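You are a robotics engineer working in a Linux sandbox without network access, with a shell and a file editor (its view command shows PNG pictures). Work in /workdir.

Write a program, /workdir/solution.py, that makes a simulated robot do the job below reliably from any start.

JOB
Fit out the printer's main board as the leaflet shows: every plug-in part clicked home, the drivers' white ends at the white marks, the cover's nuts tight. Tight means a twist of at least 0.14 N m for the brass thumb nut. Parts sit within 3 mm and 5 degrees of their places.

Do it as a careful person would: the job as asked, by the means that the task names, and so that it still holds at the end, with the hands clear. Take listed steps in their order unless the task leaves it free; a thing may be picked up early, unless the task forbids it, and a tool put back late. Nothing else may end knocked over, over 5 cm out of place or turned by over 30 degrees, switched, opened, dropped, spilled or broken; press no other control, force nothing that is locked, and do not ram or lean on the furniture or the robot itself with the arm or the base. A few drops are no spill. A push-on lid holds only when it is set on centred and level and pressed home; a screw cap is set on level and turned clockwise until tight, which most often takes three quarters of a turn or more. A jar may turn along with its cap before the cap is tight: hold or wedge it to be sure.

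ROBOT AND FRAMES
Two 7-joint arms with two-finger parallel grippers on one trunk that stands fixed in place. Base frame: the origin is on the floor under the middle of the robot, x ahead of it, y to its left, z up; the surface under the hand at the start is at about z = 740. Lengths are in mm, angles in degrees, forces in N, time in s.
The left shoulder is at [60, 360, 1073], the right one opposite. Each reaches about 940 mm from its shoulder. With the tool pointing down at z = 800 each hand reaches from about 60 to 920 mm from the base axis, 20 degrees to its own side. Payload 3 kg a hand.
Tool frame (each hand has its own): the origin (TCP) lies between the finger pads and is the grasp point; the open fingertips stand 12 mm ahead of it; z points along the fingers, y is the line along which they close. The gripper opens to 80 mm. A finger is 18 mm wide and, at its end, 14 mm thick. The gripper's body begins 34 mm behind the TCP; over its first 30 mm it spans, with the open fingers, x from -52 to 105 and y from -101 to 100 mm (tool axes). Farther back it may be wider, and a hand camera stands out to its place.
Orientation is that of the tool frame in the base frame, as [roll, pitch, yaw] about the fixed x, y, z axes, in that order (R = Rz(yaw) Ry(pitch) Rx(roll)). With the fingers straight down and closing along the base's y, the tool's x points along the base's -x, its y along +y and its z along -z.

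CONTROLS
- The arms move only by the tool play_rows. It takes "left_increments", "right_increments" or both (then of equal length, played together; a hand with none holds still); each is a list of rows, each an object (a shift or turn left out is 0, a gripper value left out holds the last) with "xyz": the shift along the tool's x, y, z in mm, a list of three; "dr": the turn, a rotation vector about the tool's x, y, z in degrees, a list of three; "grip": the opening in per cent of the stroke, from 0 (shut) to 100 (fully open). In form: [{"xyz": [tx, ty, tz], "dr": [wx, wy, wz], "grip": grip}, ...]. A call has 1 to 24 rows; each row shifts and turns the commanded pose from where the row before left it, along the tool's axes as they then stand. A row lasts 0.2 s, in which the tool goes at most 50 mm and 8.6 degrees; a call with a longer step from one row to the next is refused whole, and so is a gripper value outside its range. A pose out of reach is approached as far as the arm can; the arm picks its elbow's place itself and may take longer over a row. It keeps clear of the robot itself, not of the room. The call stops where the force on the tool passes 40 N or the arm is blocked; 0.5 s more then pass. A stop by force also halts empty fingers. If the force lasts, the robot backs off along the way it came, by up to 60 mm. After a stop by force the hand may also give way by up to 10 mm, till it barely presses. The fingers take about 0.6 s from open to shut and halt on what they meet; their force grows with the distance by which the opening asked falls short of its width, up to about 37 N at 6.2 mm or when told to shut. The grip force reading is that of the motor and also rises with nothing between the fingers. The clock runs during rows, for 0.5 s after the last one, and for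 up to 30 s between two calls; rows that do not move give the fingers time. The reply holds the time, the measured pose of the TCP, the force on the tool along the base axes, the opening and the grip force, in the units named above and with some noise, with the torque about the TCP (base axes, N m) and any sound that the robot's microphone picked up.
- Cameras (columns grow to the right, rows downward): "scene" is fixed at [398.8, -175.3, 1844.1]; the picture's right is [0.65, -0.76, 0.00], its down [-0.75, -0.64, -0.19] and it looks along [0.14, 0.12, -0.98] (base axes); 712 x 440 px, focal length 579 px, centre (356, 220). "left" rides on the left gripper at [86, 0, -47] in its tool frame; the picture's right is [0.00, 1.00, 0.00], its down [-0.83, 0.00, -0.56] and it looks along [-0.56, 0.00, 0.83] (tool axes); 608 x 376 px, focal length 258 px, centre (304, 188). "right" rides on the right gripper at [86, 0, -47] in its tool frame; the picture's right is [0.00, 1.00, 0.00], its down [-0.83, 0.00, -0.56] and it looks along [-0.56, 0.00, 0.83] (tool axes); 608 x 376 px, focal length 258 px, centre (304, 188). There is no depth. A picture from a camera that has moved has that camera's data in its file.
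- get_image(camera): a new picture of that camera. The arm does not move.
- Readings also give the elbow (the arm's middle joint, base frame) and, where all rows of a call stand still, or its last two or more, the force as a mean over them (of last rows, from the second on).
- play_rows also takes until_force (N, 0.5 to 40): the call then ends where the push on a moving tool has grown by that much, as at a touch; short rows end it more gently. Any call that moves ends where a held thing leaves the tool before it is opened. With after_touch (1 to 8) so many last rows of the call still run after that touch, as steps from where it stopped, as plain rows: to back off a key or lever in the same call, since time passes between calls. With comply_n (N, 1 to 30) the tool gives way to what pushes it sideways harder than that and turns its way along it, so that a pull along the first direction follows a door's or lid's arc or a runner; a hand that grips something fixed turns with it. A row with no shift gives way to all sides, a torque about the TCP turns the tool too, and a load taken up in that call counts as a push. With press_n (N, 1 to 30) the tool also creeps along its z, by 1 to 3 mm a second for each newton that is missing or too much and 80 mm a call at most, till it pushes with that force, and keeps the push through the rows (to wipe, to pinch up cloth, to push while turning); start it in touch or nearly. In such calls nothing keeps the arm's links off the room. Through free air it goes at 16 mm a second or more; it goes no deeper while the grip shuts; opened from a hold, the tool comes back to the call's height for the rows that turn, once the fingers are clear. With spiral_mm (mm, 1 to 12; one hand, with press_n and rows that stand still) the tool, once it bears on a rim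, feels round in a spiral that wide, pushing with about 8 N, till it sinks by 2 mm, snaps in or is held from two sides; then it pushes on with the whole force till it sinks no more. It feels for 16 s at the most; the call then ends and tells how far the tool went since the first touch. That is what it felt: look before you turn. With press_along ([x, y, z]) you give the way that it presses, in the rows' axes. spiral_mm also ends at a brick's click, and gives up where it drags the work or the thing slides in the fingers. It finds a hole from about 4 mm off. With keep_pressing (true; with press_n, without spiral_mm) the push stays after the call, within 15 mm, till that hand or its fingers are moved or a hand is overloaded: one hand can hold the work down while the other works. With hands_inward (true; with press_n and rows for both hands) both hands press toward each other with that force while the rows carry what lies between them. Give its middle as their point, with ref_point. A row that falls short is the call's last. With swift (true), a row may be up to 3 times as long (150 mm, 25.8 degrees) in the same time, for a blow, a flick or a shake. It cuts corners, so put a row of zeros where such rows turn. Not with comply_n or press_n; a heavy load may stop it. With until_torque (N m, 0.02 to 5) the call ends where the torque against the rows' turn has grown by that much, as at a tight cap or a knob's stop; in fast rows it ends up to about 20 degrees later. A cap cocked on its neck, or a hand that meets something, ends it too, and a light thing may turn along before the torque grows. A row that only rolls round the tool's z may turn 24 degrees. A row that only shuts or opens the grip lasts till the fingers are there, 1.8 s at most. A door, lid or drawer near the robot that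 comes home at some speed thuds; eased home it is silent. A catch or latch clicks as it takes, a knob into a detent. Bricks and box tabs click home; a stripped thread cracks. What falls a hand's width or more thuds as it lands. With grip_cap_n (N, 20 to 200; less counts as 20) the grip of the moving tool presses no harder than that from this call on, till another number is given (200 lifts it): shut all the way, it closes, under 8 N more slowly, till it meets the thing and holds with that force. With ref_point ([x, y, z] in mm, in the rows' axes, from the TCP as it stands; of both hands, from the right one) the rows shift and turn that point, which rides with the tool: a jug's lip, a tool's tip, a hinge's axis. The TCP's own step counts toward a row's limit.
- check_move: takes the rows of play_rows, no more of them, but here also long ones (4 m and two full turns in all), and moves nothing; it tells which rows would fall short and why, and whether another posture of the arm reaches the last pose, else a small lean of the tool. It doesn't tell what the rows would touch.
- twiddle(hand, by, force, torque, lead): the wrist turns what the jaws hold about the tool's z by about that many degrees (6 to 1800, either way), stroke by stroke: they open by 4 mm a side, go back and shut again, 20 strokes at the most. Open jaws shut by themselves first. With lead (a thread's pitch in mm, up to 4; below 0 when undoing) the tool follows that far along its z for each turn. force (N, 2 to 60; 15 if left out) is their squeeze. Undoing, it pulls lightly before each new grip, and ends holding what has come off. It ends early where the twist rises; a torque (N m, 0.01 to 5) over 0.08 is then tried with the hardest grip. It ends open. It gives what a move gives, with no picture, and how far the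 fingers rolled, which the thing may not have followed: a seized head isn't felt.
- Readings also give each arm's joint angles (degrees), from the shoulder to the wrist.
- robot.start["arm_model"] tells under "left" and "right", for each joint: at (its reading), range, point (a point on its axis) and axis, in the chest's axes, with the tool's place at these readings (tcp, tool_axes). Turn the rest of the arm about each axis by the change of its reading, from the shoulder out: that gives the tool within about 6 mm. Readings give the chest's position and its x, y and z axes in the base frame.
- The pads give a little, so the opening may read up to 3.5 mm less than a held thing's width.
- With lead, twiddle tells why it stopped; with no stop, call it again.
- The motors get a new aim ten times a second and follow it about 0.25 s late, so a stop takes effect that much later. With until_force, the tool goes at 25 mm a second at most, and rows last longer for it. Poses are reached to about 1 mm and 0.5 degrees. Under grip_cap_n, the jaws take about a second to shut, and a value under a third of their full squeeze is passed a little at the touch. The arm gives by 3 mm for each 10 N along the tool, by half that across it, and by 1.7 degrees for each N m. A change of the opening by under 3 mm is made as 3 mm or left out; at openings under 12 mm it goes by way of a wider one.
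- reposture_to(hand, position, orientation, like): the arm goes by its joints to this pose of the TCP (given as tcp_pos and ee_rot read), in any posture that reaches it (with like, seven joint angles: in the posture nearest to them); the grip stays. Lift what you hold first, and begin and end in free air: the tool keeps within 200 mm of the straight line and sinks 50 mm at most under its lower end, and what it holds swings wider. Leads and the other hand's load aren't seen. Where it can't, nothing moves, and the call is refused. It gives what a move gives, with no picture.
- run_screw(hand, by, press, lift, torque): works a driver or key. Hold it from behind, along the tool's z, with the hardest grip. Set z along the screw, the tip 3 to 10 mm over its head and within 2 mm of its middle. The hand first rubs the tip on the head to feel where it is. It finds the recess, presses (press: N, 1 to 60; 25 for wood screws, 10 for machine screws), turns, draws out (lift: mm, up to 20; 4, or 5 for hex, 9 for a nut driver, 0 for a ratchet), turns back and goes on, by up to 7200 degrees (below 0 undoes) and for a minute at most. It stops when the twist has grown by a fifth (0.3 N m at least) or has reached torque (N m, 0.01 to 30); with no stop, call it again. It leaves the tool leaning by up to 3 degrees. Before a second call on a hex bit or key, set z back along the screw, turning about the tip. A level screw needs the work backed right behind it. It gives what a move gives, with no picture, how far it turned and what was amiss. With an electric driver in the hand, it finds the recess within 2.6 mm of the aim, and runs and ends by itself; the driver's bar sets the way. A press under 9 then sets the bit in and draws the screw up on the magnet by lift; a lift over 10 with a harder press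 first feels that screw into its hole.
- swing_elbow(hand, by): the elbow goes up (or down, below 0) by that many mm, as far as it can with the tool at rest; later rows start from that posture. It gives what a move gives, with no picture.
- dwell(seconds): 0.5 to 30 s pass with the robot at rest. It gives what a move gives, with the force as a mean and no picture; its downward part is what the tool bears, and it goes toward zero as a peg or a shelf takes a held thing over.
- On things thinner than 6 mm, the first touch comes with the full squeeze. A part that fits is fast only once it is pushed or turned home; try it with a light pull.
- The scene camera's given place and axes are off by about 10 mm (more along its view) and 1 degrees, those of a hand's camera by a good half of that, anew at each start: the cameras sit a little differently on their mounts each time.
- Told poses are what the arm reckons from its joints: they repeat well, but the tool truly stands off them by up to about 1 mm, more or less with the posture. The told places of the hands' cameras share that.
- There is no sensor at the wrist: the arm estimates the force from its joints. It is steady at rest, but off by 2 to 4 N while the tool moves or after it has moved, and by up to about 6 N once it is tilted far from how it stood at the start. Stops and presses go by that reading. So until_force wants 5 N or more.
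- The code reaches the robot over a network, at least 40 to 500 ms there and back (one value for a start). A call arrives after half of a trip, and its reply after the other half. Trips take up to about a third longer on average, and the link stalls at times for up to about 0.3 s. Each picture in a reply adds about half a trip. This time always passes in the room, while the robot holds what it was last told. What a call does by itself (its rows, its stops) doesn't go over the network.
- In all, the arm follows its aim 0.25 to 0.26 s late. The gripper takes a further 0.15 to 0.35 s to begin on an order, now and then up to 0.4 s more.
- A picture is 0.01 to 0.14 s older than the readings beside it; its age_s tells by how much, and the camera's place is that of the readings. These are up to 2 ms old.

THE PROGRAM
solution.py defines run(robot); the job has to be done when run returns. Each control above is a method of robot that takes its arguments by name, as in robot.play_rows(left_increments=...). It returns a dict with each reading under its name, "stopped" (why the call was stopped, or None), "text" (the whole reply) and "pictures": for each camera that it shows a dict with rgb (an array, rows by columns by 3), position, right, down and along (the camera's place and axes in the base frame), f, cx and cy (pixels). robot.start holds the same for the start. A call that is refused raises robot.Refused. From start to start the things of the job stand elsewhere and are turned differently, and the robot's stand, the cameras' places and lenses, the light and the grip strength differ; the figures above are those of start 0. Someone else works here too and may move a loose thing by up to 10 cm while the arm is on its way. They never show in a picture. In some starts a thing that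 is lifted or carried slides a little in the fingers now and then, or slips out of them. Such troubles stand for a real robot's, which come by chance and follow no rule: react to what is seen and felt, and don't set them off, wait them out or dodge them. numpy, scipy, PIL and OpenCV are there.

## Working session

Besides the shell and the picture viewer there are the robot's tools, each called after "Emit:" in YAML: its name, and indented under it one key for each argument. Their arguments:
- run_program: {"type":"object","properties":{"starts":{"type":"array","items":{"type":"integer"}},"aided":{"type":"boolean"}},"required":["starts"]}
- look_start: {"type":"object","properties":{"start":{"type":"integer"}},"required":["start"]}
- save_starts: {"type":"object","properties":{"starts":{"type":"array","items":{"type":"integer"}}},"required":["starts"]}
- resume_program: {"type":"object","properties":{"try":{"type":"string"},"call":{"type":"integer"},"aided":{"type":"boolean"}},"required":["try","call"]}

Start 0 reads:
t: 0.0
left_tcp_pos: [501.9, 157.9, 1023.9]
left_ee_rot: [-180.0, 0.0, 180.0]
left_wrist_force: [0.0, 0.0, 0.0]
left_torque: [0.0, 0.0, 0.0]
left_finger_gap: 80.1
left_gripper_force: 0.1
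left_joint angles: [19.1, -7.3, 5.4, 134.4, 0.9, 52.9, 23.9]
left_elbow: [96.0, 339.1, 1397.2]
right_tcp_pos: [456.6, -261.5, 1042.4]
right_ee_rot: [-180.0, 0.0, -180.0]
right_wrist_force: [0.0, 0.0, 0.0]
right_torque: [0.0, 0.0, 0.0]
right_finger_gap: 80.1
right_gripper_force: 0.0
right_joint angles: [6.5, -22.4, 7.2, 146.4, 3.3, 55.9, 11.3]
right_elbow: [13.9, -355.0, 1395.7]
chest position: [-0.0, 0.3, 1072.9]
chest axes: [[1.0, 0.0, 0.0], [0.0, 1.0, 0.0], [0.0, 0.0, 1.0]]
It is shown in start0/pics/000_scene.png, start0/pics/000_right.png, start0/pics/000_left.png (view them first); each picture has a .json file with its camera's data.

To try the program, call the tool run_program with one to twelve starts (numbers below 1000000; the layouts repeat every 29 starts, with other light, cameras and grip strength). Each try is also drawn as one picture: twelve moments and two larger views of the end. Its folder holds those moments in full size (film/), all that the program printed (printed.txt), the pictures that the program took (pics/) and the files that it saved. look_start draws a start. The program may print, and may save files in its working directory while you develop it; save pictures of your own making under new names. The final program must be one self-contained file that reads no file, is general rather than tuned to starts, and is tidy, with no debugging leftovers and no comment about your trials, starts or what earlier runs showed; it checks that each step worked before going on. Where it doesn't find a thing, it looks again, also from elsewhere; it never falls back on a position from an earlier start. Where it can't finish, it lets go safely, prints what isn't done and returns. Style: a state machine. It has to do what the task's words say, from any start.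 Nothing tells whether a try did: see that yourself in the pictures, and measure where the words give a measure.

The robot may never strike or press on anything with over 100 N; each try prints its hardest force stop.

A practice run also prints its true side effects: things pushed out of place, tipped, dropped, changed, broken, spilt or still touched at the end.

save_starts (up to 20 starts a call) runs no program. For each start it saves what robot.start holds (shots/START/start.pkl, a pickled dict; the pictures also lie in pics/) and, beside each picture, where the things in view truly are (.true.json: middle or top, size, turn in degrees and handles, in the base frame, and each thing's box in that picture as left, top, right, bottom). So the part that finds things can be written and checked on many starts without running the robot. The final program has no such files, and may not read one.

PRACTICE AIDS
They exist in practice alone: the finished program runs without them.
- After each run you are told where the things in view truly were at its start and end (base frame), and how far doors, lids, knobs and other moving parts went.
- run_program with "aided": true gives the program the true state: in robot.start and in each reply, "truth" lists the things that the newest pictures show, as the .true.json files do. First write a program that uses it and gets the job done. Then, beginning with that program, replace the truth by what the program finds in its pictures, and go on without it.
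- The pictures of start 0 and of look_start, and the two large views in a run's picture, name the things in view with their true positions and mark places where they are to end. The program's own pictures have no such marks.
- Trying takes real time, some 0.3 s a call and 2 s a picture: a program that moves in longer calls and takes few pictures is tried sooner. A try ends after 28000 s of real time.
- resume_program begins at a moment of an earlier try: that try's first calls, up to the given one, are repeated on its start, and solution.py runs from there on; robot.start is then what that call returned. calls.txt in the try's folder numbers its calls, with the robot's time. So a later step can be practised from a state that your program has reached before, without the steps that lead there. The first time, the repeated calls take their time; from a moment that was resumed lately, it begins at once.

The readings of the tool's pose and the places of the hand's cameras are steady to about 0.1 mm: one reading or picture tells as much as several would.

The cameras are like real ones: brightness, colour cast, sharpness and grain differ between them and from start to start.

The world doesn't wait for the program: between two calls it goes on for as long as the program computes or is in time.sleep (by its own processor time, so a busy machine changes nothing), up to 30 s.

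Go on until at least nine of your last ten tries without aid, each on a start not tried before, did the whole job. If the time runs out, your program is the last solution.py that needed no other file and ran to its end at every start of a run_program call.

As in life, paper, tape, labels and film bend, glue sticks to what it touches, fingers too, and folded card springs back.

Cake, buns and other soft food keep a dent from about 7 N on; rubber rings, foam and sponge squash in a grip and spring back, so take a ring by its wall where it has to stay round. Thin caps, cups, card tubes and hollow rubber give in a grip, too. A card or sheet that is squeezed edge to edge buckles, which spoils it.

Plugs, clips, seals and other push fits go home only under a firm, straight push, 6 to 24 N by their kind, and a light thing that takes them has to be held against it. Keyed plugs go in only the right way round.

```bash
cd /workdir; ls -laR . | head -50; cat start0/pics/*.json; nproc; free -g; python3 -c "import cv2, numpy, scipy; print(cv2.__version__, numpy.__version__, scipy.__version__)"
```

```text
.:
total 16
drwxr-xr-x  4 agent agent 4096 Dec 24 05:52 .
drwxr-xr-x 22 root  root  4096 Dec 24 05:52 ..
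drwxr-xr-x  2 agent agent 4096 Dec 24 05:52 pics
drwxr-xr-x  3 agent agent 4096 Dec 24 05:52 start0

./pics:
total 8
drwxr-xr-x 2 agent agent 4096 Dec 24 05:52 .
drwxr-xr-x 4 agent agent 4096 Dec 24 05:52 ..

./start0:
total 12
drwxr-xr-x 3 agent agent 4096 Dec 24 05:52 .
drwxr-xr-x 4 agent agent 4096 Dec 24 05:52 ..
drwxr-xr-x 2 agent agent 4096 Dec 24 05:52 pics

./start0/pics:
total 1168
drwxr-xr-x 2 agent agent   4096 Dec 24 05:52 .
drwxr-xr-x 3 agent agent   4096 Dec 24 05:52 ..
-rw-r--r-- 1 agent agent    193 Jan  1  1970 000_left.json
-rw-r--r-- 1 agent agent 334514 Jan  1  1970 000_left.png
-rw-r--r-- 1 agent agent    195 Jan  1  1970 000_right.json
-rw-r--r-- 1 agent agent 376624 Jan  1  1970 000_right.png
-rw-r--r-- 1 agent agent    195 Jan  1  1970 000_scene.json
-rw-r--r-- 1 agent agent 462645 Jan  1  1970 000_scene.png
{"position": [414.8, 158.0, 1072.1], "right": [0.0002, 1.0, -0.0002], "down": [0.826, -0.0001, 0.5637], "along": [0.5637, -0.0003, -0.826], "f": 257.6, "cx": 304.0, "cy": 188.0, "age_s": 0.104}{"position": [371.6, -262.1, 1089.6], "right": [0.0001, 1.0, -0.0004], "down": [0.8258, 0.0002, 0.5639], "along": [0.5639, -0.0004, -0.8258], "f": 257.6, "cx": 304.0, "cy": 188.0, "age_s": 0.094}{"position": [398.8, -175.3, 1844.1], "right": [0.648, -0.7616, 0.0], "down": [-0.7482, -0.6366, -0.187], "along": [0.1424, 0.1212, -0.9824], "f": 579.1, "cx": 356.0, "cy": 220.0, "age_s": 0.098}2
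               total        used        free      shared  buff/cache   available
Mem:               3           0           3           0           0           3
Swap:              0           0           0
4.12.0 2.3.5 1.16.1
```

View /workdir/start0/pics/000_scene.png

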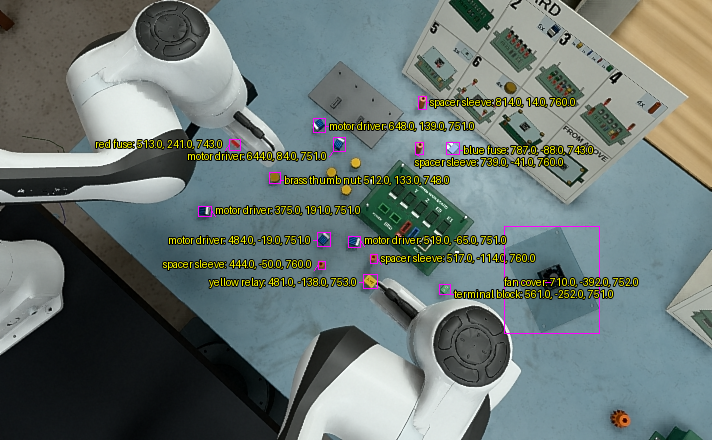

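View /workdir/start0/pics/000_left.png

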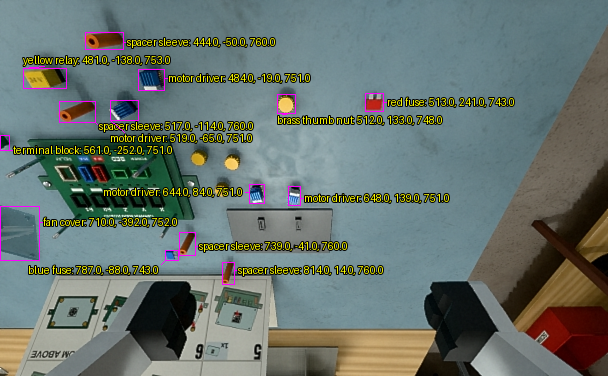

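View /workdir/start0/pics/000_right.png

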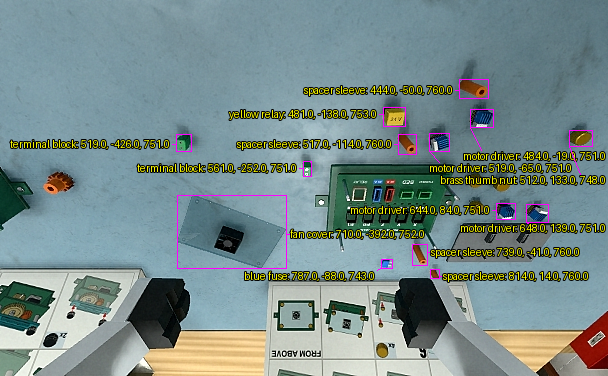

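Emit:
save_starts:
  starts: [0,1,2,3,4,5,6,7,8,9,10,11,12,13,14]

```text
shots/0: start.pkl, pics/000_scene.true.json, pics/000_right.true.json, pics/000_left.true.json
shots/1: start.pkl, pics/000_scene.true.json, pics/000_right.true.json, pics/000_left.true.json
shots/2: start.pkl, pics/000_scene.true.json, pics/000_right.true.json, pics/000_left.true.json
shots/3: start.pkl, pics/000_scene.true.json, pics/000_right.true.json, pics/000_left.true.json
shots/4: start.pkl, pics/000_scene.true.json, pics/000_right.true.json, pics/000_left.true.json
shots/5: start.pkl, pics/000_scene.true.json, pics/000_right.true.json, pics/000_left.true.json
shots/6: start.pkl, pics/000_scene.true.json, pics/000_right.true.json, pics/000_left.true.json
shots/7: start.pkl, pics/000_scene.true.json, pics/000_right.true.json, pics/000_left.true.json
shots/8: start.pkl, pics/000_scene.true.json, pics/000_right.true.json, pics/000_left.true.json
shots/9: start.pkl, pics/000_scene.true.json, pics/000_right.true.json, pics/000_left.true.json
shots/10: start.pkl, pics/000_scene.true.json, pics/000_right.true.json, pics/000_left.true.json
shots/11: start.pkl, pics/000_scene.true.json, pics/000_right.true.json, pics/000_left.true.json
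shots/12: start.pkl, pics/000_scene.true.json, pics/000_right.true.json, pics/000_left.true.json
shots/13: start.pkl, pics/000_scene.true.json, pics/000_right.true.json, pics/000_left.true.json
shots/14: start.pkl, pics/000_scene.true.json, pics/000_right.true.json, pics/000_left.true.json
```

Emit:
save_starts:
  starts: [15,16,17,18,19,20,21,22,23,24,25,26,27,28]

```text
shots/15: start.pkl, pics/000_scene.true.json, pics/000_right.true.json, pics/000_left.true.json
shots/16: start.pkl, pics/000_scene.true.json, pics/000_right.true.json, pics/000_left.true.json
shots/17: start.pkl, pics/000_scene.true.json, pics/000_right.true.json, pics/000_left.true.json
shots/18: start.pkl, pics/000_scene.true.json, pics/000_right.true.json, pics/000_left.true.json
shots/19: start.pkl, pics/000_scene.true.json, pics/000_right.true.json, pics/000_left.true.json
shots/20: start.pkl, pics/000_scene.true.json, pics/000_right.true.json, pics/000_left.true.json
shots/21: start.pkl, pics/000_scene.true.json, pics/000_right.true.json, pics/000_left.true.json
shots/22: start.pkl, pics/000_scene.true.json, pics/000_right.true.json, pics/000_left.true.json
shots/23: start.pkl, pics/000_scene.true.json, pics/000_right.true.json, pics/000_left.true.json
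shots/24: start.pkl, pics/000_scene.true.json, pics/000_right.true.json, pics/000_left.true.json
shots/25: start.pkl, pics/000_scene.true.json, pics/000_right.true.json, pics/000_left.true.json
shots/26: start.pkl, pics/000_scene.true.json, pics/000_right.true.json, pics/000_left.true.json
shots/27: start.pkl, pics/000_scene.true.json, pics/000_right.true.json, pics/000_left.true.json
shots/28: start.pkl, pics/000_scene.true.json, pics/000_right.true.json, pics/000_left.true.json
```

```bash
cd /workdir; ls -R shots/0; cat shots/0/pics/000_scene.true.json; echo; python3 -c "
import pickle
s=pickle.load(open('shots/0/start.pkl','rb'))
for k,v in s.items():
    if k=='pictures':
        for c,p in v.items(): print(c,{a:(b if a!='rgb' else b.shape) for a,b in p.items()})
    else: print(k,repr(v))
"
```

```text
shots/0:
pics
start.pkl

shots/0/pics:
000_left.json
000_left.png
000_left.true.json
000_right.json
000_right.png
000_right.true.json
000_scene.json
000_scene.png
000_scene.true.json
{"time_s": 0.0, "things": [{"name": "spacer sleeve", "centre": [739.0, -41.0, 760.0], "size": [12.0, 12.0, 40.0], "yaw": -103.0, "tilt": 0, "foot_top_z": [740.0, 780.0], "box": [415, 142, 423, 154]}, {"name": "spacer sleeve", "centre": [814.0, 14.0, 760.0], "size": [12.0, 12.0, 40.0], "yaw": -5.0, "tilt": 0, "foot_top_z": [740.0, 780.0], "box": [418, 96, 426, 109]}, {"name": "spacer sleeve", "centre": [444.0, -50.0, 760.0], "size": [12.0, 12.0, 40.0], "yaw": 152.0, "tilt": 0, "foot_top_z": [740.0, 780.0], "box": [318, 261, 325, 269]}, {"name": "spacer sleeve", "centre": [517.0, -114.0, 760.0], "size": [12.0, 12.0, 40.0], "yaw": -98.0, "tilt": 0, "foot_top_z": [740.0, 780.0], "box": [370, 254, 377, 263]}, {"name": "fan cover", "centre": [710.0, -392.0, 752.0], "size": [170.0, 120.0, 24.0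], "yaw": 63.0, "tilt": 0, "foot_top_z": [740.0, 764.0], "box": [504, 226, 599, 333]}, {"name": "motor driver", "centre": [375.0, 191.0, 751.0], "size": [15.0, 20.0, 22.0], "yaw": 35.0, "tilt": 0, "foot_top_z": [740.0, 762.0], "box": [198, 206, 211, 216]}, {"name": "motor driver", "centre": [648.0, 139.0, 751.0], "size": [15.0, 20.0, 22.0], "yaw": -103.0, "tilt": 0, "foot_top_z": [740.0, 762.0], "box": [313, 118, 325, 132]}, {"name": "motor driver", "centre": [644.0, 84.0, 751.0], "size": [15.0, 20.0, 22.0], "yaw": 100.0, "tilt": 0, "foot_top_z": [740.0, 762.0], "box": [333, 137, 345, 151]}, {"name": "motor driver", "centre": [484.0, -19.0, 751.0], "size": [15.0, 20.0, 22.0], "yaw": 89.0, "tilt": 0, "foot_top_z": [740.0, 762.0], "box": [317, 232, 330, 246]}, {"name": "motor driver", "centre": [519.0, -65.0, 751.0], "size": [15.0, 20.0, 22.0], "yaw": 22.0, "tilt": 0, "foot_top_z": [740.0, 762.0], "box": [348, 236, 360, 247]}, {"name": "terminal block", "centre": [519.0, -426.0, 751.0], "size": [16.0, 12.0, 23.0], "yaw": 171.0, "tilt": 0, "foot_top_z": [740.0, 763.0]}, {"name": "terminal block", "centre": [561.0, -252.0, 751.0], "size": [16.0, 12.0, 23.0], "yaw": 0.0, "tilt": 0, "foot_top_z": [740.0, 763.0], "box": [439, 284, 450, 294]}, {"name": "red fuse", "centre": [513.0, 241.0, 743.0], "size": [5.0, 19.0, 20.0], "yaw": 0.0, "tilt": 90, "foot_top_z": [740.0, 745.0], "box": [229, 139, 240, 150]}, {"name": "blue fuse", "centre": [787.0, -88.0, 743.0], "size": [5.0, 19.0, 20.0], "yaw": -93.0, "tilt": 90, "foot_top_z": [740.0, 745.0], "box": [446, 142, 459, 154]}, {"name": "yellow relay", "centre": [481.0, -138.0, 753.0], "size": [17.0, 21.0, 26.0], "yaw": 2.0, "tilt": 0, "foot_top_z": [740.0, 766.0], "box": [363, 274, 377, 288]}, {"name": "brass thumb nut", "centre": [512.0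, 133.0, 748.0], "size": [19.0, 19.0, 16.0], "yaw": 129.0, "tilt": 0, "foot_top_z": [740.0, 756.0], "box": [269, 172, 280, 183]}]}
stopped None
text 't: 0.0\nleft_tcp_pos: [501.9, 157.9, 1023.9]\nleft_ee_rot: [-180.0, 0.0, 180.0]\nleft_wrist_force: [0.0, 0.0, 0.0]\nleft_torque: [0.0, 0.0, 0.0]\nleft_finger_gap: 80.1\nleft_gripper_force: 0.1\nleft_joint angles: [19.1, -7.3, 5.4, 134.4, 0.9, 52.9, 23.9]\nleft_elbow: [96.0, 339.1, 1397.2]\nright_tcp_pos: [456.6, -261.5, 1042.4]\nright_ee_rot: [-180.0, 0.0, -180.0]\nright_wrist_force: [0.0, 0.0, 0.0]\nright_torque: [0.0, 0.0, 0.0]\nright_finger_gap: 80.1\nright_gripper_force: 0.0\nright_joint angles: [6.5, -22.4, 7.2, 146.4, 3.3, 55.9, 11.3]\nright_elbow: [13.9, -355.0, 1395.7]\nchest position: [-0.0, 0.3, 1072.9]\nchest axes: [[1.0, 0.0, 0.0], [0.0, 1.0, 0.0], [0.0, 0.0, 1.0]]'
t 0.0
left_tcp_pos [501.9, 157.9, 1023.9]
left_ee_rot [-180.0, 0.0, 180.0]
left_wrist_force [0.0, 0.0, 0.0]
left_torque [0.0, 0.0, 0.0]
left_finger_gap 80.1
left_gripper_force 0.1
left_joint angles [19.1, -7.3, 5.4, 134.4, 0.9, 52.9, 23.9]
left_elbow [96.0, 339.1, 1397.2]
right_tcp_pos [456.6, -261.5, 1042.4]
right_ee_rot [-180.0, 0.0, -180.0]
right_wrist_force [0.0, 0.0, 0.0]
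right_torque [0.0, 0.0, 0.0]
right_finger_gap 80.1
right_gripper_force 0.0
right_joint angles [6.5, -22.4, 7.2, 146.4, 3.3, 55.9, 11.3]
right_elbow [13.9, -355.0, 1395.7]
chest position [-0.0, 0.3, 1072.9]
chest axes [[1.0, 0.0, 0.0], [0.0, 1.0, 0.0], [0.0, 0.0, 1.0]]
scene {'position': array([ 398.8, -175.3, 1844.1]), 'right': array([ 0.648 , -0.7616,  0.    ]), 'down': array([-0.7482, -0.6366, -0.187 ]), 'along': array([ 0.1424,  0.1212, -0.9824]), 'f': 579.1, 'cx': 356.0, 'cy': 220.0, 'age_s': 0.098, 'rgb': (440, 712, 3)}
right {'position': array([ 371.6, -262.1, 1089.6]), 'right': array([ 1.e-04,  1.e+00, -4.e-04]), 'down': array([8.258e-01, 2.000e-04, 5.639e-01]), 'along': array([ 5.639e-01, -4.000e-04, -8.258e-01]), 'f': 257.6, 'cx': 304.0, 'cy': 188.0, 'age_s': 0.094, 'rgb': (376, 608, 3)}
left {'position': array([ 414.8,  158. , 1072.1]), 'right': array([ 2.e-04,  1.e+00, -2.e-04]), 'down': array([ 8.260e-01, -1.000e-04,  5.637e-01]), 'along': array([ 5.637e-01, -3.000e-04, -8.260e-01]), 'f': 257.6, 'cx': 304.0, 'cy': 188.0, 'age_s': 0.104, 'rgb': (376, 608, 3)}
arm_model {'left': {'at': [19.1, -7.31, 5.38, 134.37, 0.85, 52.9, 23.91], 'range': [[-164.0, 164.0], [-99.0, 99.0], [-164.0, 164.0], [6.0, 174.0], [-164.0, 164.0], [-33.0, 179.0], [-209.0, 119.0]], 'point': [[60.0, 360.0, 0.0], [60.0, 360.0, 0.0], [22.0, 373.2, 313.4], [96.4, 339.2, 323.9], [421.4, 193.7, 158.1], [421.4, 193.7, 158.1], [501.9, 158.0, 51.1]], 'axis': [[0.0, 0.0, -1.0], [0.3272, 0.945, 0.0], [0.1203, -0.0416, -0.9919], [0.4136, 0.9104, 0.0119], [-0.7292, 0.3234, 0.6031], [0.4055, 0.9141, 0.0], [-0.0001, 0.0, 1.0]], 'slides': [False, False, False, False, False, False, False], 'tcp': [501.9, 158.0, -48.9], 'tool_axes': [[-1.0, 0.0002, -0.0001], [0.0002, 1.0, 0.0], [0.0001, 0.0, -1.0]]}, 'right':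 {'at': [6.48, -22.44, 7.21, 146.41, 3.31, 55.9, 11.29], 'range': [[-164.0, 164.0], [-99.0, 99.0], [-164.0, 164.0], [6.0, 174.0], [-164.0, 164.0], [-33.0, 179.0], [-209.0, 119.0]], 'point': [[60.0, -360.0, 0.0], [60.0, -360.0, 0.0], [-59.8, -373.6, 292.1], [14.2, -354.8, 323.3], [370.4, -278.8, 176.3], [370.4, -278.8, 176.3], [456.7, -261.6, 69.3]], 'axis': [[0.0, 0.0, 1.0], [-0.1129, 0.9936, 0.0], [-0.3792, -0.0431, 0.9243], [-0.2272, 0.9727, -0.0479], [0.8122, 0.1622, -0.5604], [-0.1958, 0.9806, 0.0], [0.0002, 0.0, -1.0]], 'slides': [False, False, False, False, False, False, False], 'tcp': [456.7, -261.6, -30.7], 'tool_axes': [[-1.0, 0.0, -0.0002], [0.0, 1.0, 0.0], [0.0002, 0.0, -1.0]]}}
```

```bash
cd /workdir; mkdir -p tmp; python3 -c "
from PIL import Image
for k in range(3):
    W=Image.new('RGB',(712*3,440*3))
    for i in range(9):
        n=k*9+i
        W.paste(Image.open(f'shots/{n}/pics/000_scene.png'),((i%3)*712,(i//3)*440))
    W.save(f'tmp/scenes{k}.png')
im=Image.open('shots/0/pics/000_scene.png').crop((380,0,712,220)); im.resize((im.width*4,im.height*4),Image.LANCZOS).save('tmp/leaf.png')
"
```

```text
(no output)
```

View /workdir/tmp/scenes0.png

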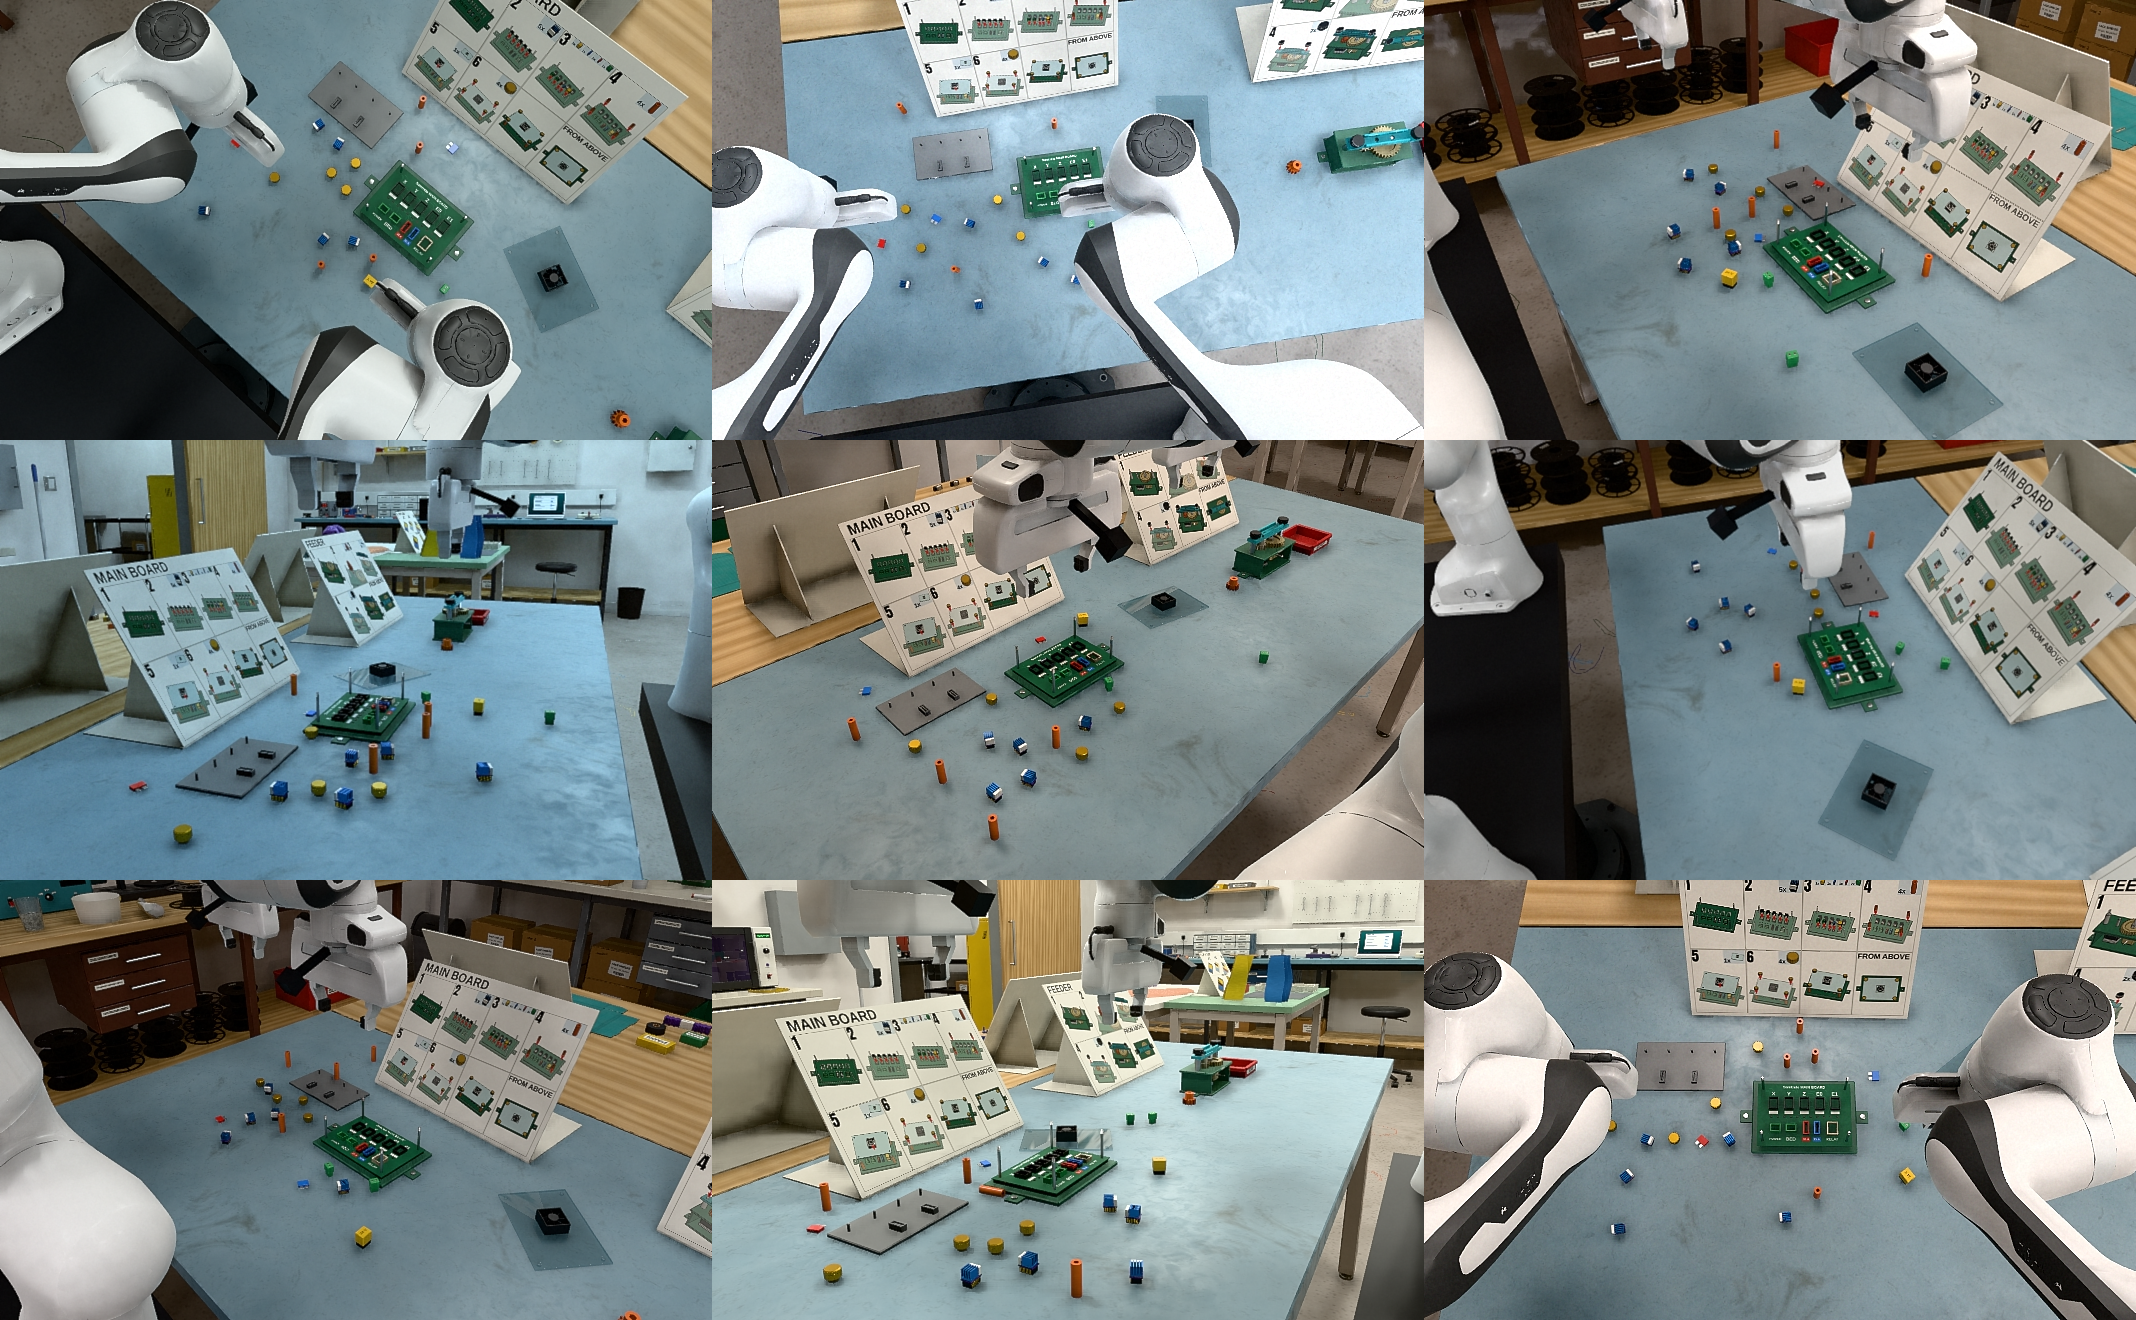

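View /workdir/tmp/leaf.png

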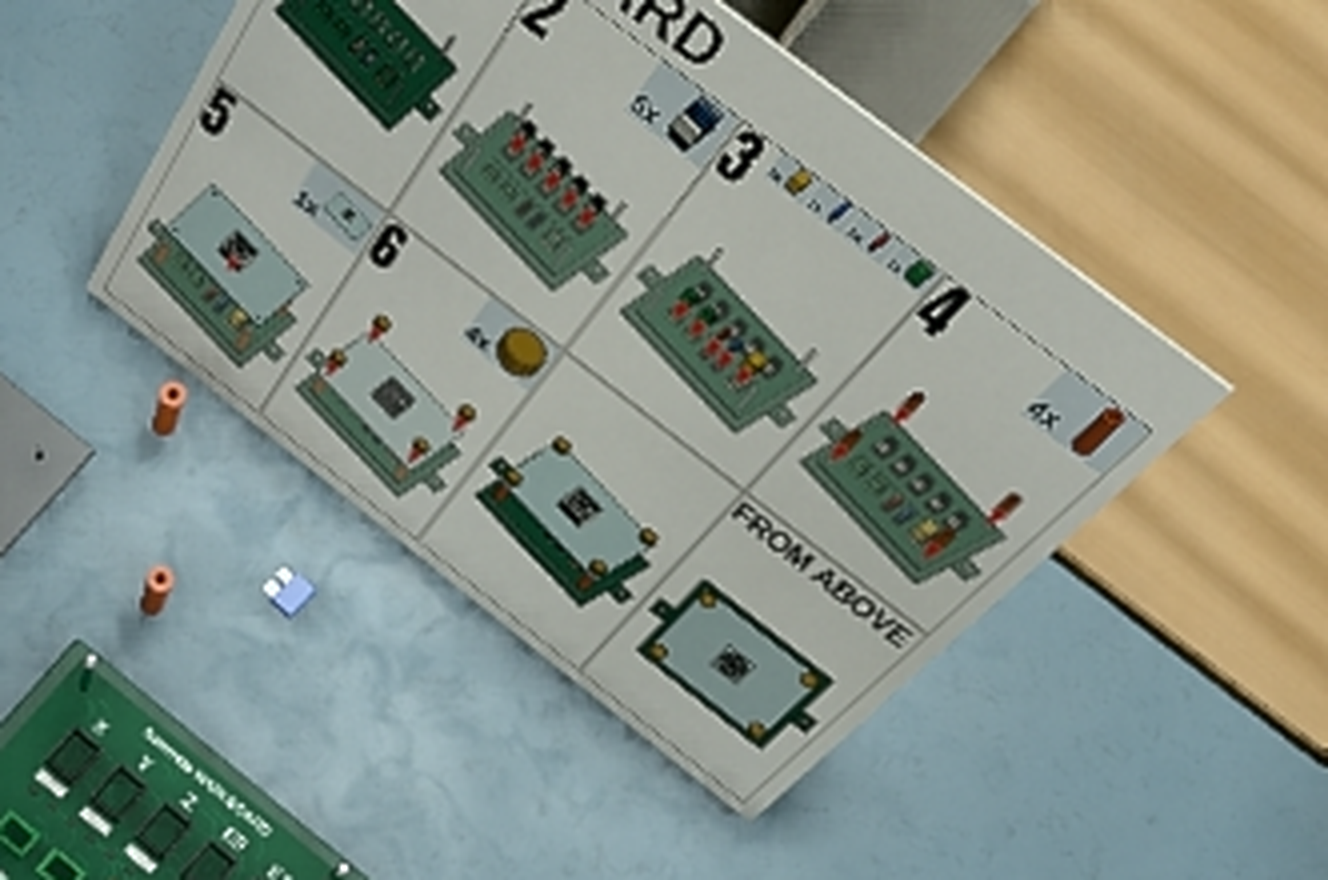

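```bash
cd /workdir; python3 -c "
import json,pickle,numpy as np
for n in range(29):
    T={}
    for c in ['scene','left','right']:
        for t in json.load(open(f'shots/{n}/pics/000_{c}.true.json'))['things']:
            T[(t['name'],tuple(t['centre']))]=t
    s=pickle.load(open(f'shots/{n}/start.pkl','rb'))
    print('==',n,s['left_tcp_pos'],s['right_tcp_pos'],s['chest position'], [ (c,round(p['f']),p['rgb'].shape[:2]) for c,p in s['pictures'].items()])
    from collections import defaultdict
    D=defaultdict(list)
    for (nm,c),t in T.items(): D[nm].append((int(c[0]),int(c[1]),int(c[2]),int(t['yaw']),t['tilt']))
    for k in sorted(D): print('  ',k,D[k])
" | head -150
```

```text
== 0 [501.9, 157.9, 1023.9] [456.6, -261.5, 1042.4] [-0.0, 0.3, 1072.9] [('scene', 579, (440, 712)), ('right', 258, (376, 608)), ('left', 258, (376, 608))]
   blue fuse [(787, -88, 743, -93, 90)]
   brass thumb nut [(512, 133, 748, 129, 0)]
   fan cover [(710, -392, 752, 63, 0)]
   motor driver [(375, 191, 751, 35, 0), (648, 139, 751, -103, 0), (644, 84, 751, 100, 0), (484, -19, 751, 89, 0), (519, -65, 751, 22, 0)]
   red fuse [(513, 241, 743, 0, 90)]
   spacer sleeve [(739, -41, 760, -103, 0), (814, 14, 760, -5, 0), (444, -50, 760, 152, 0), (517, -114, 760, -98, 0)]
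   terminal block [(519, -426, 751, 171, 0), (561, -252, 751, 0, 0)]
   yellow relay [(481, -138, 753, 2, 0)]
== 1 [541.3, 247.9, 1055.9] [502.1, -194.2, 1090.7] [0.1, -0.1, 1073.1] [('scene', 514, (440, 712)), ('right', 258, (376, 608)), ('left', 258, (376, 608))]
   blue fuse [(587, 168, 743, -38, 90)]
   brass thumb nut [(528, 204, 748, 73, 0)]
   fan cover [(710, -409, 752, 172, 0)]
   motor driver [(455, 246, 751, -16, 0), (390, 95, 751, 91, 0), (566, 94, 751, 151, 0), (460, -53, 751, 140, 0), (411, -117, 751, 153, 0)]
   red fuse [(552, 292, 743, -111, 90)]
   spacer sleeve [(846, 213, 760, -10, 0), (470, 134, 760, 122, 0), (514, -206, 760, 47, 0), (763, -120, 760, 80, 0)]
   terminal block [(604, -230, 751, 45, 0), (526, -167, 751, 178, 0)]
   yellow relay [(520, -408, 753, 171, 0)]
== 2 [495.0, 205.7, 1032.8] [605.8, -248.6, 1053.7] [0.1, 0.0, 1072.9] [('scene', 604, (440, 712)), ('right', 258, (376, 608)), ('left', 258, (376, 608))]
   blue fuse [(571, 0, 743, 147, 90)]
   brass thumb nut [(603, 244, 748, -74, 0)]
   fan cover [(604, -384, 752, 88, 0)]
   motor driver [(548, 244, 751, -126, 0), (580, 168, 751, 114, 0), (445, 86, 751, -87, 0), (514, -11, 751, 87, 0), (422, -8, 751, -137, 0)]
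   red fuse [(754, 82, 749, 24, 90)]
   spacer sleeve [(770, 265, 760, -28, 0), (754, -225, 760, 143, 0), (522, 71, 760, -19, 0), (594, 68, 760, -19, 0)]
   terminal block [(463, -268, 751, 163, 0), (521, -111, 751, 93, 0)]
   yellow relay [(468, -78, 753, -149, 0)]
== 3 [546.9, 218.4, 1108.2] [505.9, -213.5, 1023.3] [0.0, -0.1, 1072.9] [('scene', 604, (440, 712)), ('right', 258, (376, 608)), ('left', 258, (376, 608))]
   blue fuse [(724, -109, 743, 177, 90)]
   brass thumb nut [(694, 303, 748, -125, 0)]
   fan cover [(674, -376, 752, -123, 0)]
   motor driver [(636, 182, 751, 93, 0), (584, 59, 751, -1, 0), (401, 43, 751, -66, 0), (553, 172, 751, 77, 0), (543, 20, 751, -69, 0)]
   red fuse [(823, 217, 743, -24, 90)]
   spacer sleeve [(509, -74, 760, -64, 0), (517, -124, 760, 35, 0), (798, -203, 760, 97, 0), (549, 71, 760, -177, 0)]
   terminal block [(328, -197, 751, -168, 0), (546, -230, 751, 142, 0)]
   yellow relay [(446, -206, 753, -179, 0)]
== 4 [505.3, 209.3, 1072.1] [603.4, -206.4, 1080.4] [0.0, 0.1, 1073.0] [('scene', 549, (440, 712)), ('right', 258, (376, 608)), ('left', 258, (376, 608))]
   blue fuse [(886, 341, 743, -128, 90)]
   brass thumb nut [(689, 353, 748, 172, 0)]
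   fan cover [(700, -298, 752, -102, 0)]
   motor driver [(616, 259, 751, -118, 0), (523, 321, 751, -84, 0), (510, 267, 751, 110, 0), (537, 120, 751, 117, 0), (570, 233, 751, -95, 0)]
   red fuse [(786, -2, 743, -13, 90)]
   spacer sleeve [(539, 184, 760, 14, 0), (469, 363, 760, -173, 0), (604, 358, 760, 26, 0), (783, 409, 760, 5, 0)]
   terminal block [(581, 14, 751, 155, 0), (428, -266, 751, 32, 0)]
   yellow relay [(772, -110, 753, -34, 0)]
== 5 [582.1, 236.4, 1075.4] [547.7, -162.0, 1077.7] [-0.0, -0.2, 1073.0] [('scene', 560, (440, 712)), ('right', 258, (376, 608)), ('left', 258, (376, 608))]
   blue fuse [(641, 312, 743, -128, 90)]
   brass thumb nut [(795, 320, 748, -2, 0)]
   fan cover [(626, -342, 752, -135, 0)]
   motor driver [(459, 292, 751, 8, 0), (420, 109, 751, -139, 0), (493, 152, 751, -94, 0), (469, 28, 751, -75, 0), (538, 116, 751, 25, 0)]
   red fuse [(781, 46, 743, -114, 90)]
   spacer sleeve [(677, 191, 760, -141, 0), (863, 263, 760, -160, 0), (749, 352, 760, 41, 0), (543, -70, 760, -99, 0)]
   terminal block [(784, -70, 751, -141, 0), (847, -130, 751, 150, 0)]
   yellow relay [(572, -109, 753, 65, 0)]
== 6 [594.3, 152.2, 1078.6] [509.9, -232.1, 1078.6] [0.0, 0.0, 1073.1] [('scene', 563, (440, 712)), ('right', 258, (376, 608)), ('left', 258, (376, 608))]
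   blue fuse [(468, -162, 743, 60, 90)]
   brass thumb nut [(624, 190, 748, -90, 0)]
   fan cover [(690, -520, 752, 53, 0)]
   motor driver [(444, 49, 751, 126, 0), (619, 149, 751, -56, 0), (516, 73, 751, -112, 0), (565, 51, 751, -49, 0), (508, -223, 751, -121, 0)]
   red fuse [(480, 127, 743, 173, 90)]
   spacer sleeve [(732, 224, 760, -92, 0), (547, 2, 760, -41, 0), (769, 85, 766, -132, 0), (905, 98, 760, 176, 0)]
   terminal block [(522, -170, 751, 76, 0), (549, -258, 751, -25, 0)]
   yellow relay [(446, -337, 753, -85, 0)]
== 7 [588.0, 204.9, 1085.7] [535.6, -183.5, 1003.3] [0.1, -0.1, 1072.9] [('scene', 604, (440, 712)), ('right', 258, (376, 608)), ('left', 258, (376, 608))]
   blue fuse [(761, -104, 743, -117, 90)]
   brass thumb nut [(685, 264, 748, 106, 0)]
   fan cover [(704, -285, 752, -150, 0)]
   motor driver [(500, 138, 751, 91, 0), (541, 192, 751, 2, 0), (383, 94, 751, 25, 0), (448, -36, 751, 103, 0), (491, -52, 751, -63, 0)]
   red fuse [(810, 192, 743, 105, 90)]
   spacer sleeve [(852, 144, 760, -73, 0), (672, -13, 746, 95, 90), (426, 152, 760, -151, 0), (737, -33, 760, 85, 0)]
   terminal block [(604, -460, 751, -111, 0), (641, -432, 751, 40, 0)]
   yellow relay [(485, -213, 753, -59, 0)]
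== 8 [544.2, 297.1, 1054.2] [507.7, -213.3, 1078.5] [-0.2, 0.0, 1072.9] [('scene', 604, (440, 712)), ('right', 258, (376, 608)), ('left', 258, (376, 608))]
   blue fuse [(712, -151, 743, -89, 90)]
   brass thumb nut [(607, 331, 748, -39, 0)]
   fan cover [(703, -340, 752, 130, 0)]
   motor driver [(422, 297, 751, -170, 0), (581, 262, 751, -18, 0), (513, 292, 751, 45, 0), (583, 115, 751, 125, 0), (444, 13, 751, -175, 0)]
   red fuse [(581, 166, 743, -42, 90)]
   spacer sleeve [(808, -12, 760, 45, 0), (485, -41, 760, 116, 0), (734, 12, 760, -1, 0), (745, -40, 760, -88, 0)]
   terminal block [(611, -200, 751, 39, 0), (521, -254, 751, -68, 0)]
   yellow relay [(517, -198, 753, -54, 0)]
== 9 [545.1, 296.6, 1020.6] [651.4, -218.6, 1007.9] [0.1, 0.1, 1073.0] [('scene', 604, (440, 712)), ('right', 258, (376, 608)), ('left', 258, (376, 608))]
   blue fuse [(536, 212, 743, 22, 90)]
   brass thumb nut [(592, 318, 748, -56, 0)]
   fan cover [(650, -316, 752, -38, 0)]
   motor driver [(422, 276, 751, -29, 0), (614, 249, 751, -110, 0), (502, 257, 751, -98, 0), (510, 177, 751, 88, 0), (526, 16, 751, 84, 0)]
   red fuse [(750, 50, 743, -39, 90)]
   spacer sleeve [(821, 228, 760, -58, 0), (838, 263, 760, 176, 0), (744, 359, 760, -155, 0), (485, 26, 760, 5, 0)]
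   terminal block [(677, -175, 751, -57, 0), (749, -112, 751, -114, 0)]
   yellow relay [(559, -144, 753, -96, 0)]
== 10 [533.9, 225.0, 1102.8] [486.4, -164.6, 1057.2] [-0.0, 0.1, 1072.9] [('scene', 525, (440, 712)), ('right', 258, (376, 608)), ('left', 258, (376, 608))]
   blue fuse [(740, -197, 743, -87, 90)]
   brass thumb nut [(625, 205, 748, -27, 0)]
   fan cover [(695, -369, 752, -38, 0)]
   motor driver [(382, 181, 751, 75, 0), (545, 225, 751, 150, 0), (445, 103, 751, 157, 0), (444, 33, 751, -42, 0), (444, -16, 751, 108, 0)]
   red fuse [(479, 228, 743, 10, 90)]
   spacer sleeve [(625, 342, 760, 147, 0), (529, 317, 760, -125, 0), (773, -168, 760, 23, 0), (640, 63, 760, 62, 0)]
   terminal block [(562, -386, 751, -126, 0), (415, -386, 751, -134, 0)]
   yellow relay [(480, -441, 753, -99, 0)]
== 11 [598.9, 126.3, 1100.5] [597.7, -269.6, 1054.9] [0.1, 0.2, 1073.0] [('scene', 604, (440, 712)), ('right', 258, (376, 608)), ('left', 258, (376, 608))]
   blue fuse [(526, -82, 743, 129, 90)]
   brass thumb nut [(592, 143, 748, -179, 0)]
   fan cover [(788, -442, 752, -177, 0)]
   motor driver [(714, 248, 751, -113, 0), (621, 196, 751, -19, 0), (628, 147, 751, -177, 0), (445, 43, 751, 16, 0), (480, -134, 751, 46, 0)]
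   red fuse [(774, -98, 743, -37, 90)]
   spacer sleeve [(863, 153, 760, 33, 0), (550, -169, 760, -71, 0), (476, -180, 760, 117, 0), (780, -51, 760, 167, 0)]
   terminal block [(555, -399, 751, -163, 0), (572, -355, 751, -109, 0)]
   yellow relay [(661, -467, 753, 116, 0)]
== 12 [501.3, 305.8, 1103.3] [559.5, -155.3, 1044.7] [-0.0, 0.1, 1073.0] [('scene', 474, (440, 712)), ('right', 258, (376, 608)), ('left', 258, (376, 608))]
   blue fuse [(637, 347, 743, -129, 90)]
   brass thumb nut [(589, 328, 748, 137, 0)]
   fan cover [(687, -214, 752, 33, 0)]
   motor driver [(500, 273, 751, -37, 0), (551, 241, 751, 116, 0), (392, 168, 751, 145, 0), (500, 162, 751, -107, 0), (544, -52, 751, -9, 0)]
   red fuse [(467, 53, 743, 168, 90)]
   spacer sleeve [(830, 247, 760, -110, 0), (777, 362, 760, -72, 0), (682, 107, 760, 57, 0), (413, 213, 760, -99, 0)]
   terminal block [(544, -4, 751, -31, 0), (505, 62, 751, -75, 0)]
   yellow relay [(653, -367, 753, 82, 0)]
== 13 [584.3, 233.3, 1040.3] [602.5, -288.4, 1043.8] [-0.0, -0.1, 1073.0] [('scene', 575, (440, 712)), ('right', 258, (376, 608)), ('left', 258, (376, 608))]
   blue fuse [(710, -35, 747, 180, 86)]
   brass thumb nut [(672, 338, 748, 157, 0)]
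   fan cover [(602, -232, 752, 176, 0)]
   motor driver [(597, 425, 751, 61, 0), (396, 194, 751, -147, 0), (495, 280, 751, -125, 0), (511, 90, 751, -45, 0), (422, 59, 751, 169, 0)]
   red fuse [(462, 68, 743, -27, 90)]
   spacer sleeve [(733, 34, 760, 3, 0), (456, 246, 760, 139, 0), (834, 364, 760, -56, 0), (592, 197, 760, -85, 0)]
   terminal block [(555, -122, 751, 71, 0), (491, -52, 751, 103, 0)]
   yellow relay [(467, -135, 753, -152, 0)]
== 14 [460.0, 233.6, 1018.2] [600.5, -211.4, 1059.4] [0.1, -0.0, 1072.9] [('scene', 596, (440, 712)), ('right', 258, (376, 608)), ('left', 258, (376, 608))]
   blue fuse [(784, 300, 749, 169, 90)]
   brass thumb nut [(578, 258, 748, 121, 0)]
   fan cover [(719, -216, 752, 98, 0)]
   motor driver [(453, 160, 751, -119, 0), (497, 263, 751, 54, 0), (415, 76, 751, -175, 0), (510, 87, 751, -24, 0), (504, 23, 751, 49, 0)]
   red fuse [(438, 12, 743, -79, 90)]
   spacer sleeve [(850, 266, 760, -170, 0), (494, 175, 760, 58, 0), (500, -39, 760, 109, 0), (710, 114, 760, 52, 0)]
   terminal block [(442, -32, 751, 166, 0), (580, -182, 751, 93, 0)]
   yellow relay [(597, -302, 753, -155, 0)]
== 15 [587.0, 296.3, 1022.1] [659.6, -208.1, 1112.6] [-0.1, -0.1, 1073.1] [('scene', 566, (440, 712)), ('right', 258, (376, 608)), ('left', 258, (376, 608))]
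   blue fuse [(789, -43, 743, 49, 90)]
   brass thumb nut [(598, 232, 748, 164, 0)]
   fan cover [(640, -311, 752, -22, 0)]
   motor driver [(424, 250, 751, -9, 0), (653, 155, 751, 39, 0), (549, 194, 751, -169, 0), (435, 11, 751, -46, 0), (597, 93, 751, -91, 0)]
   red fuse [(778, 43, 743, 15, 90)]
   spacer sleeve [(653, 235, 760, 145, 0), (632, 67, 746, -40, 90), (780, -1, 760, -161, 0), (511, -70, 760, 79, 0)]
   terminal block [(848, -169, 751, 131, 0), (602, -190, 751, 110, 0)]
   yellow relay [(776, -213, 753, -72, 0)]
== 16 [407.5, 49.9, 1061.6] [444.1, -334.5, 1048.0] [-0.1, -0.2, 1073.0] [('scene', 531, (440, 712)), ('right', 258, (376, 608)), ('left', 258, (376, 608))]
   blue fuse [(855, -277, 743, 48, 90)]
   brass thumb nut [(610, 109, 748, -83, 0)]
   fan cover [(706, -547, 752, -108, 0)]
   motor driver [(482, 108, 751, 69, 0), (505, 55, 751, -145, 0), (612, 32, 751, -82, 0), (501, -34, 751, 170, 0), (548, -101, 751, -45, 0)]
   red fuse [(580, 161, 743, 42, 90)]Exception ignored on flushing sys.stdout:
BrokenPipeError: [Errno 32] Broken pipe
```

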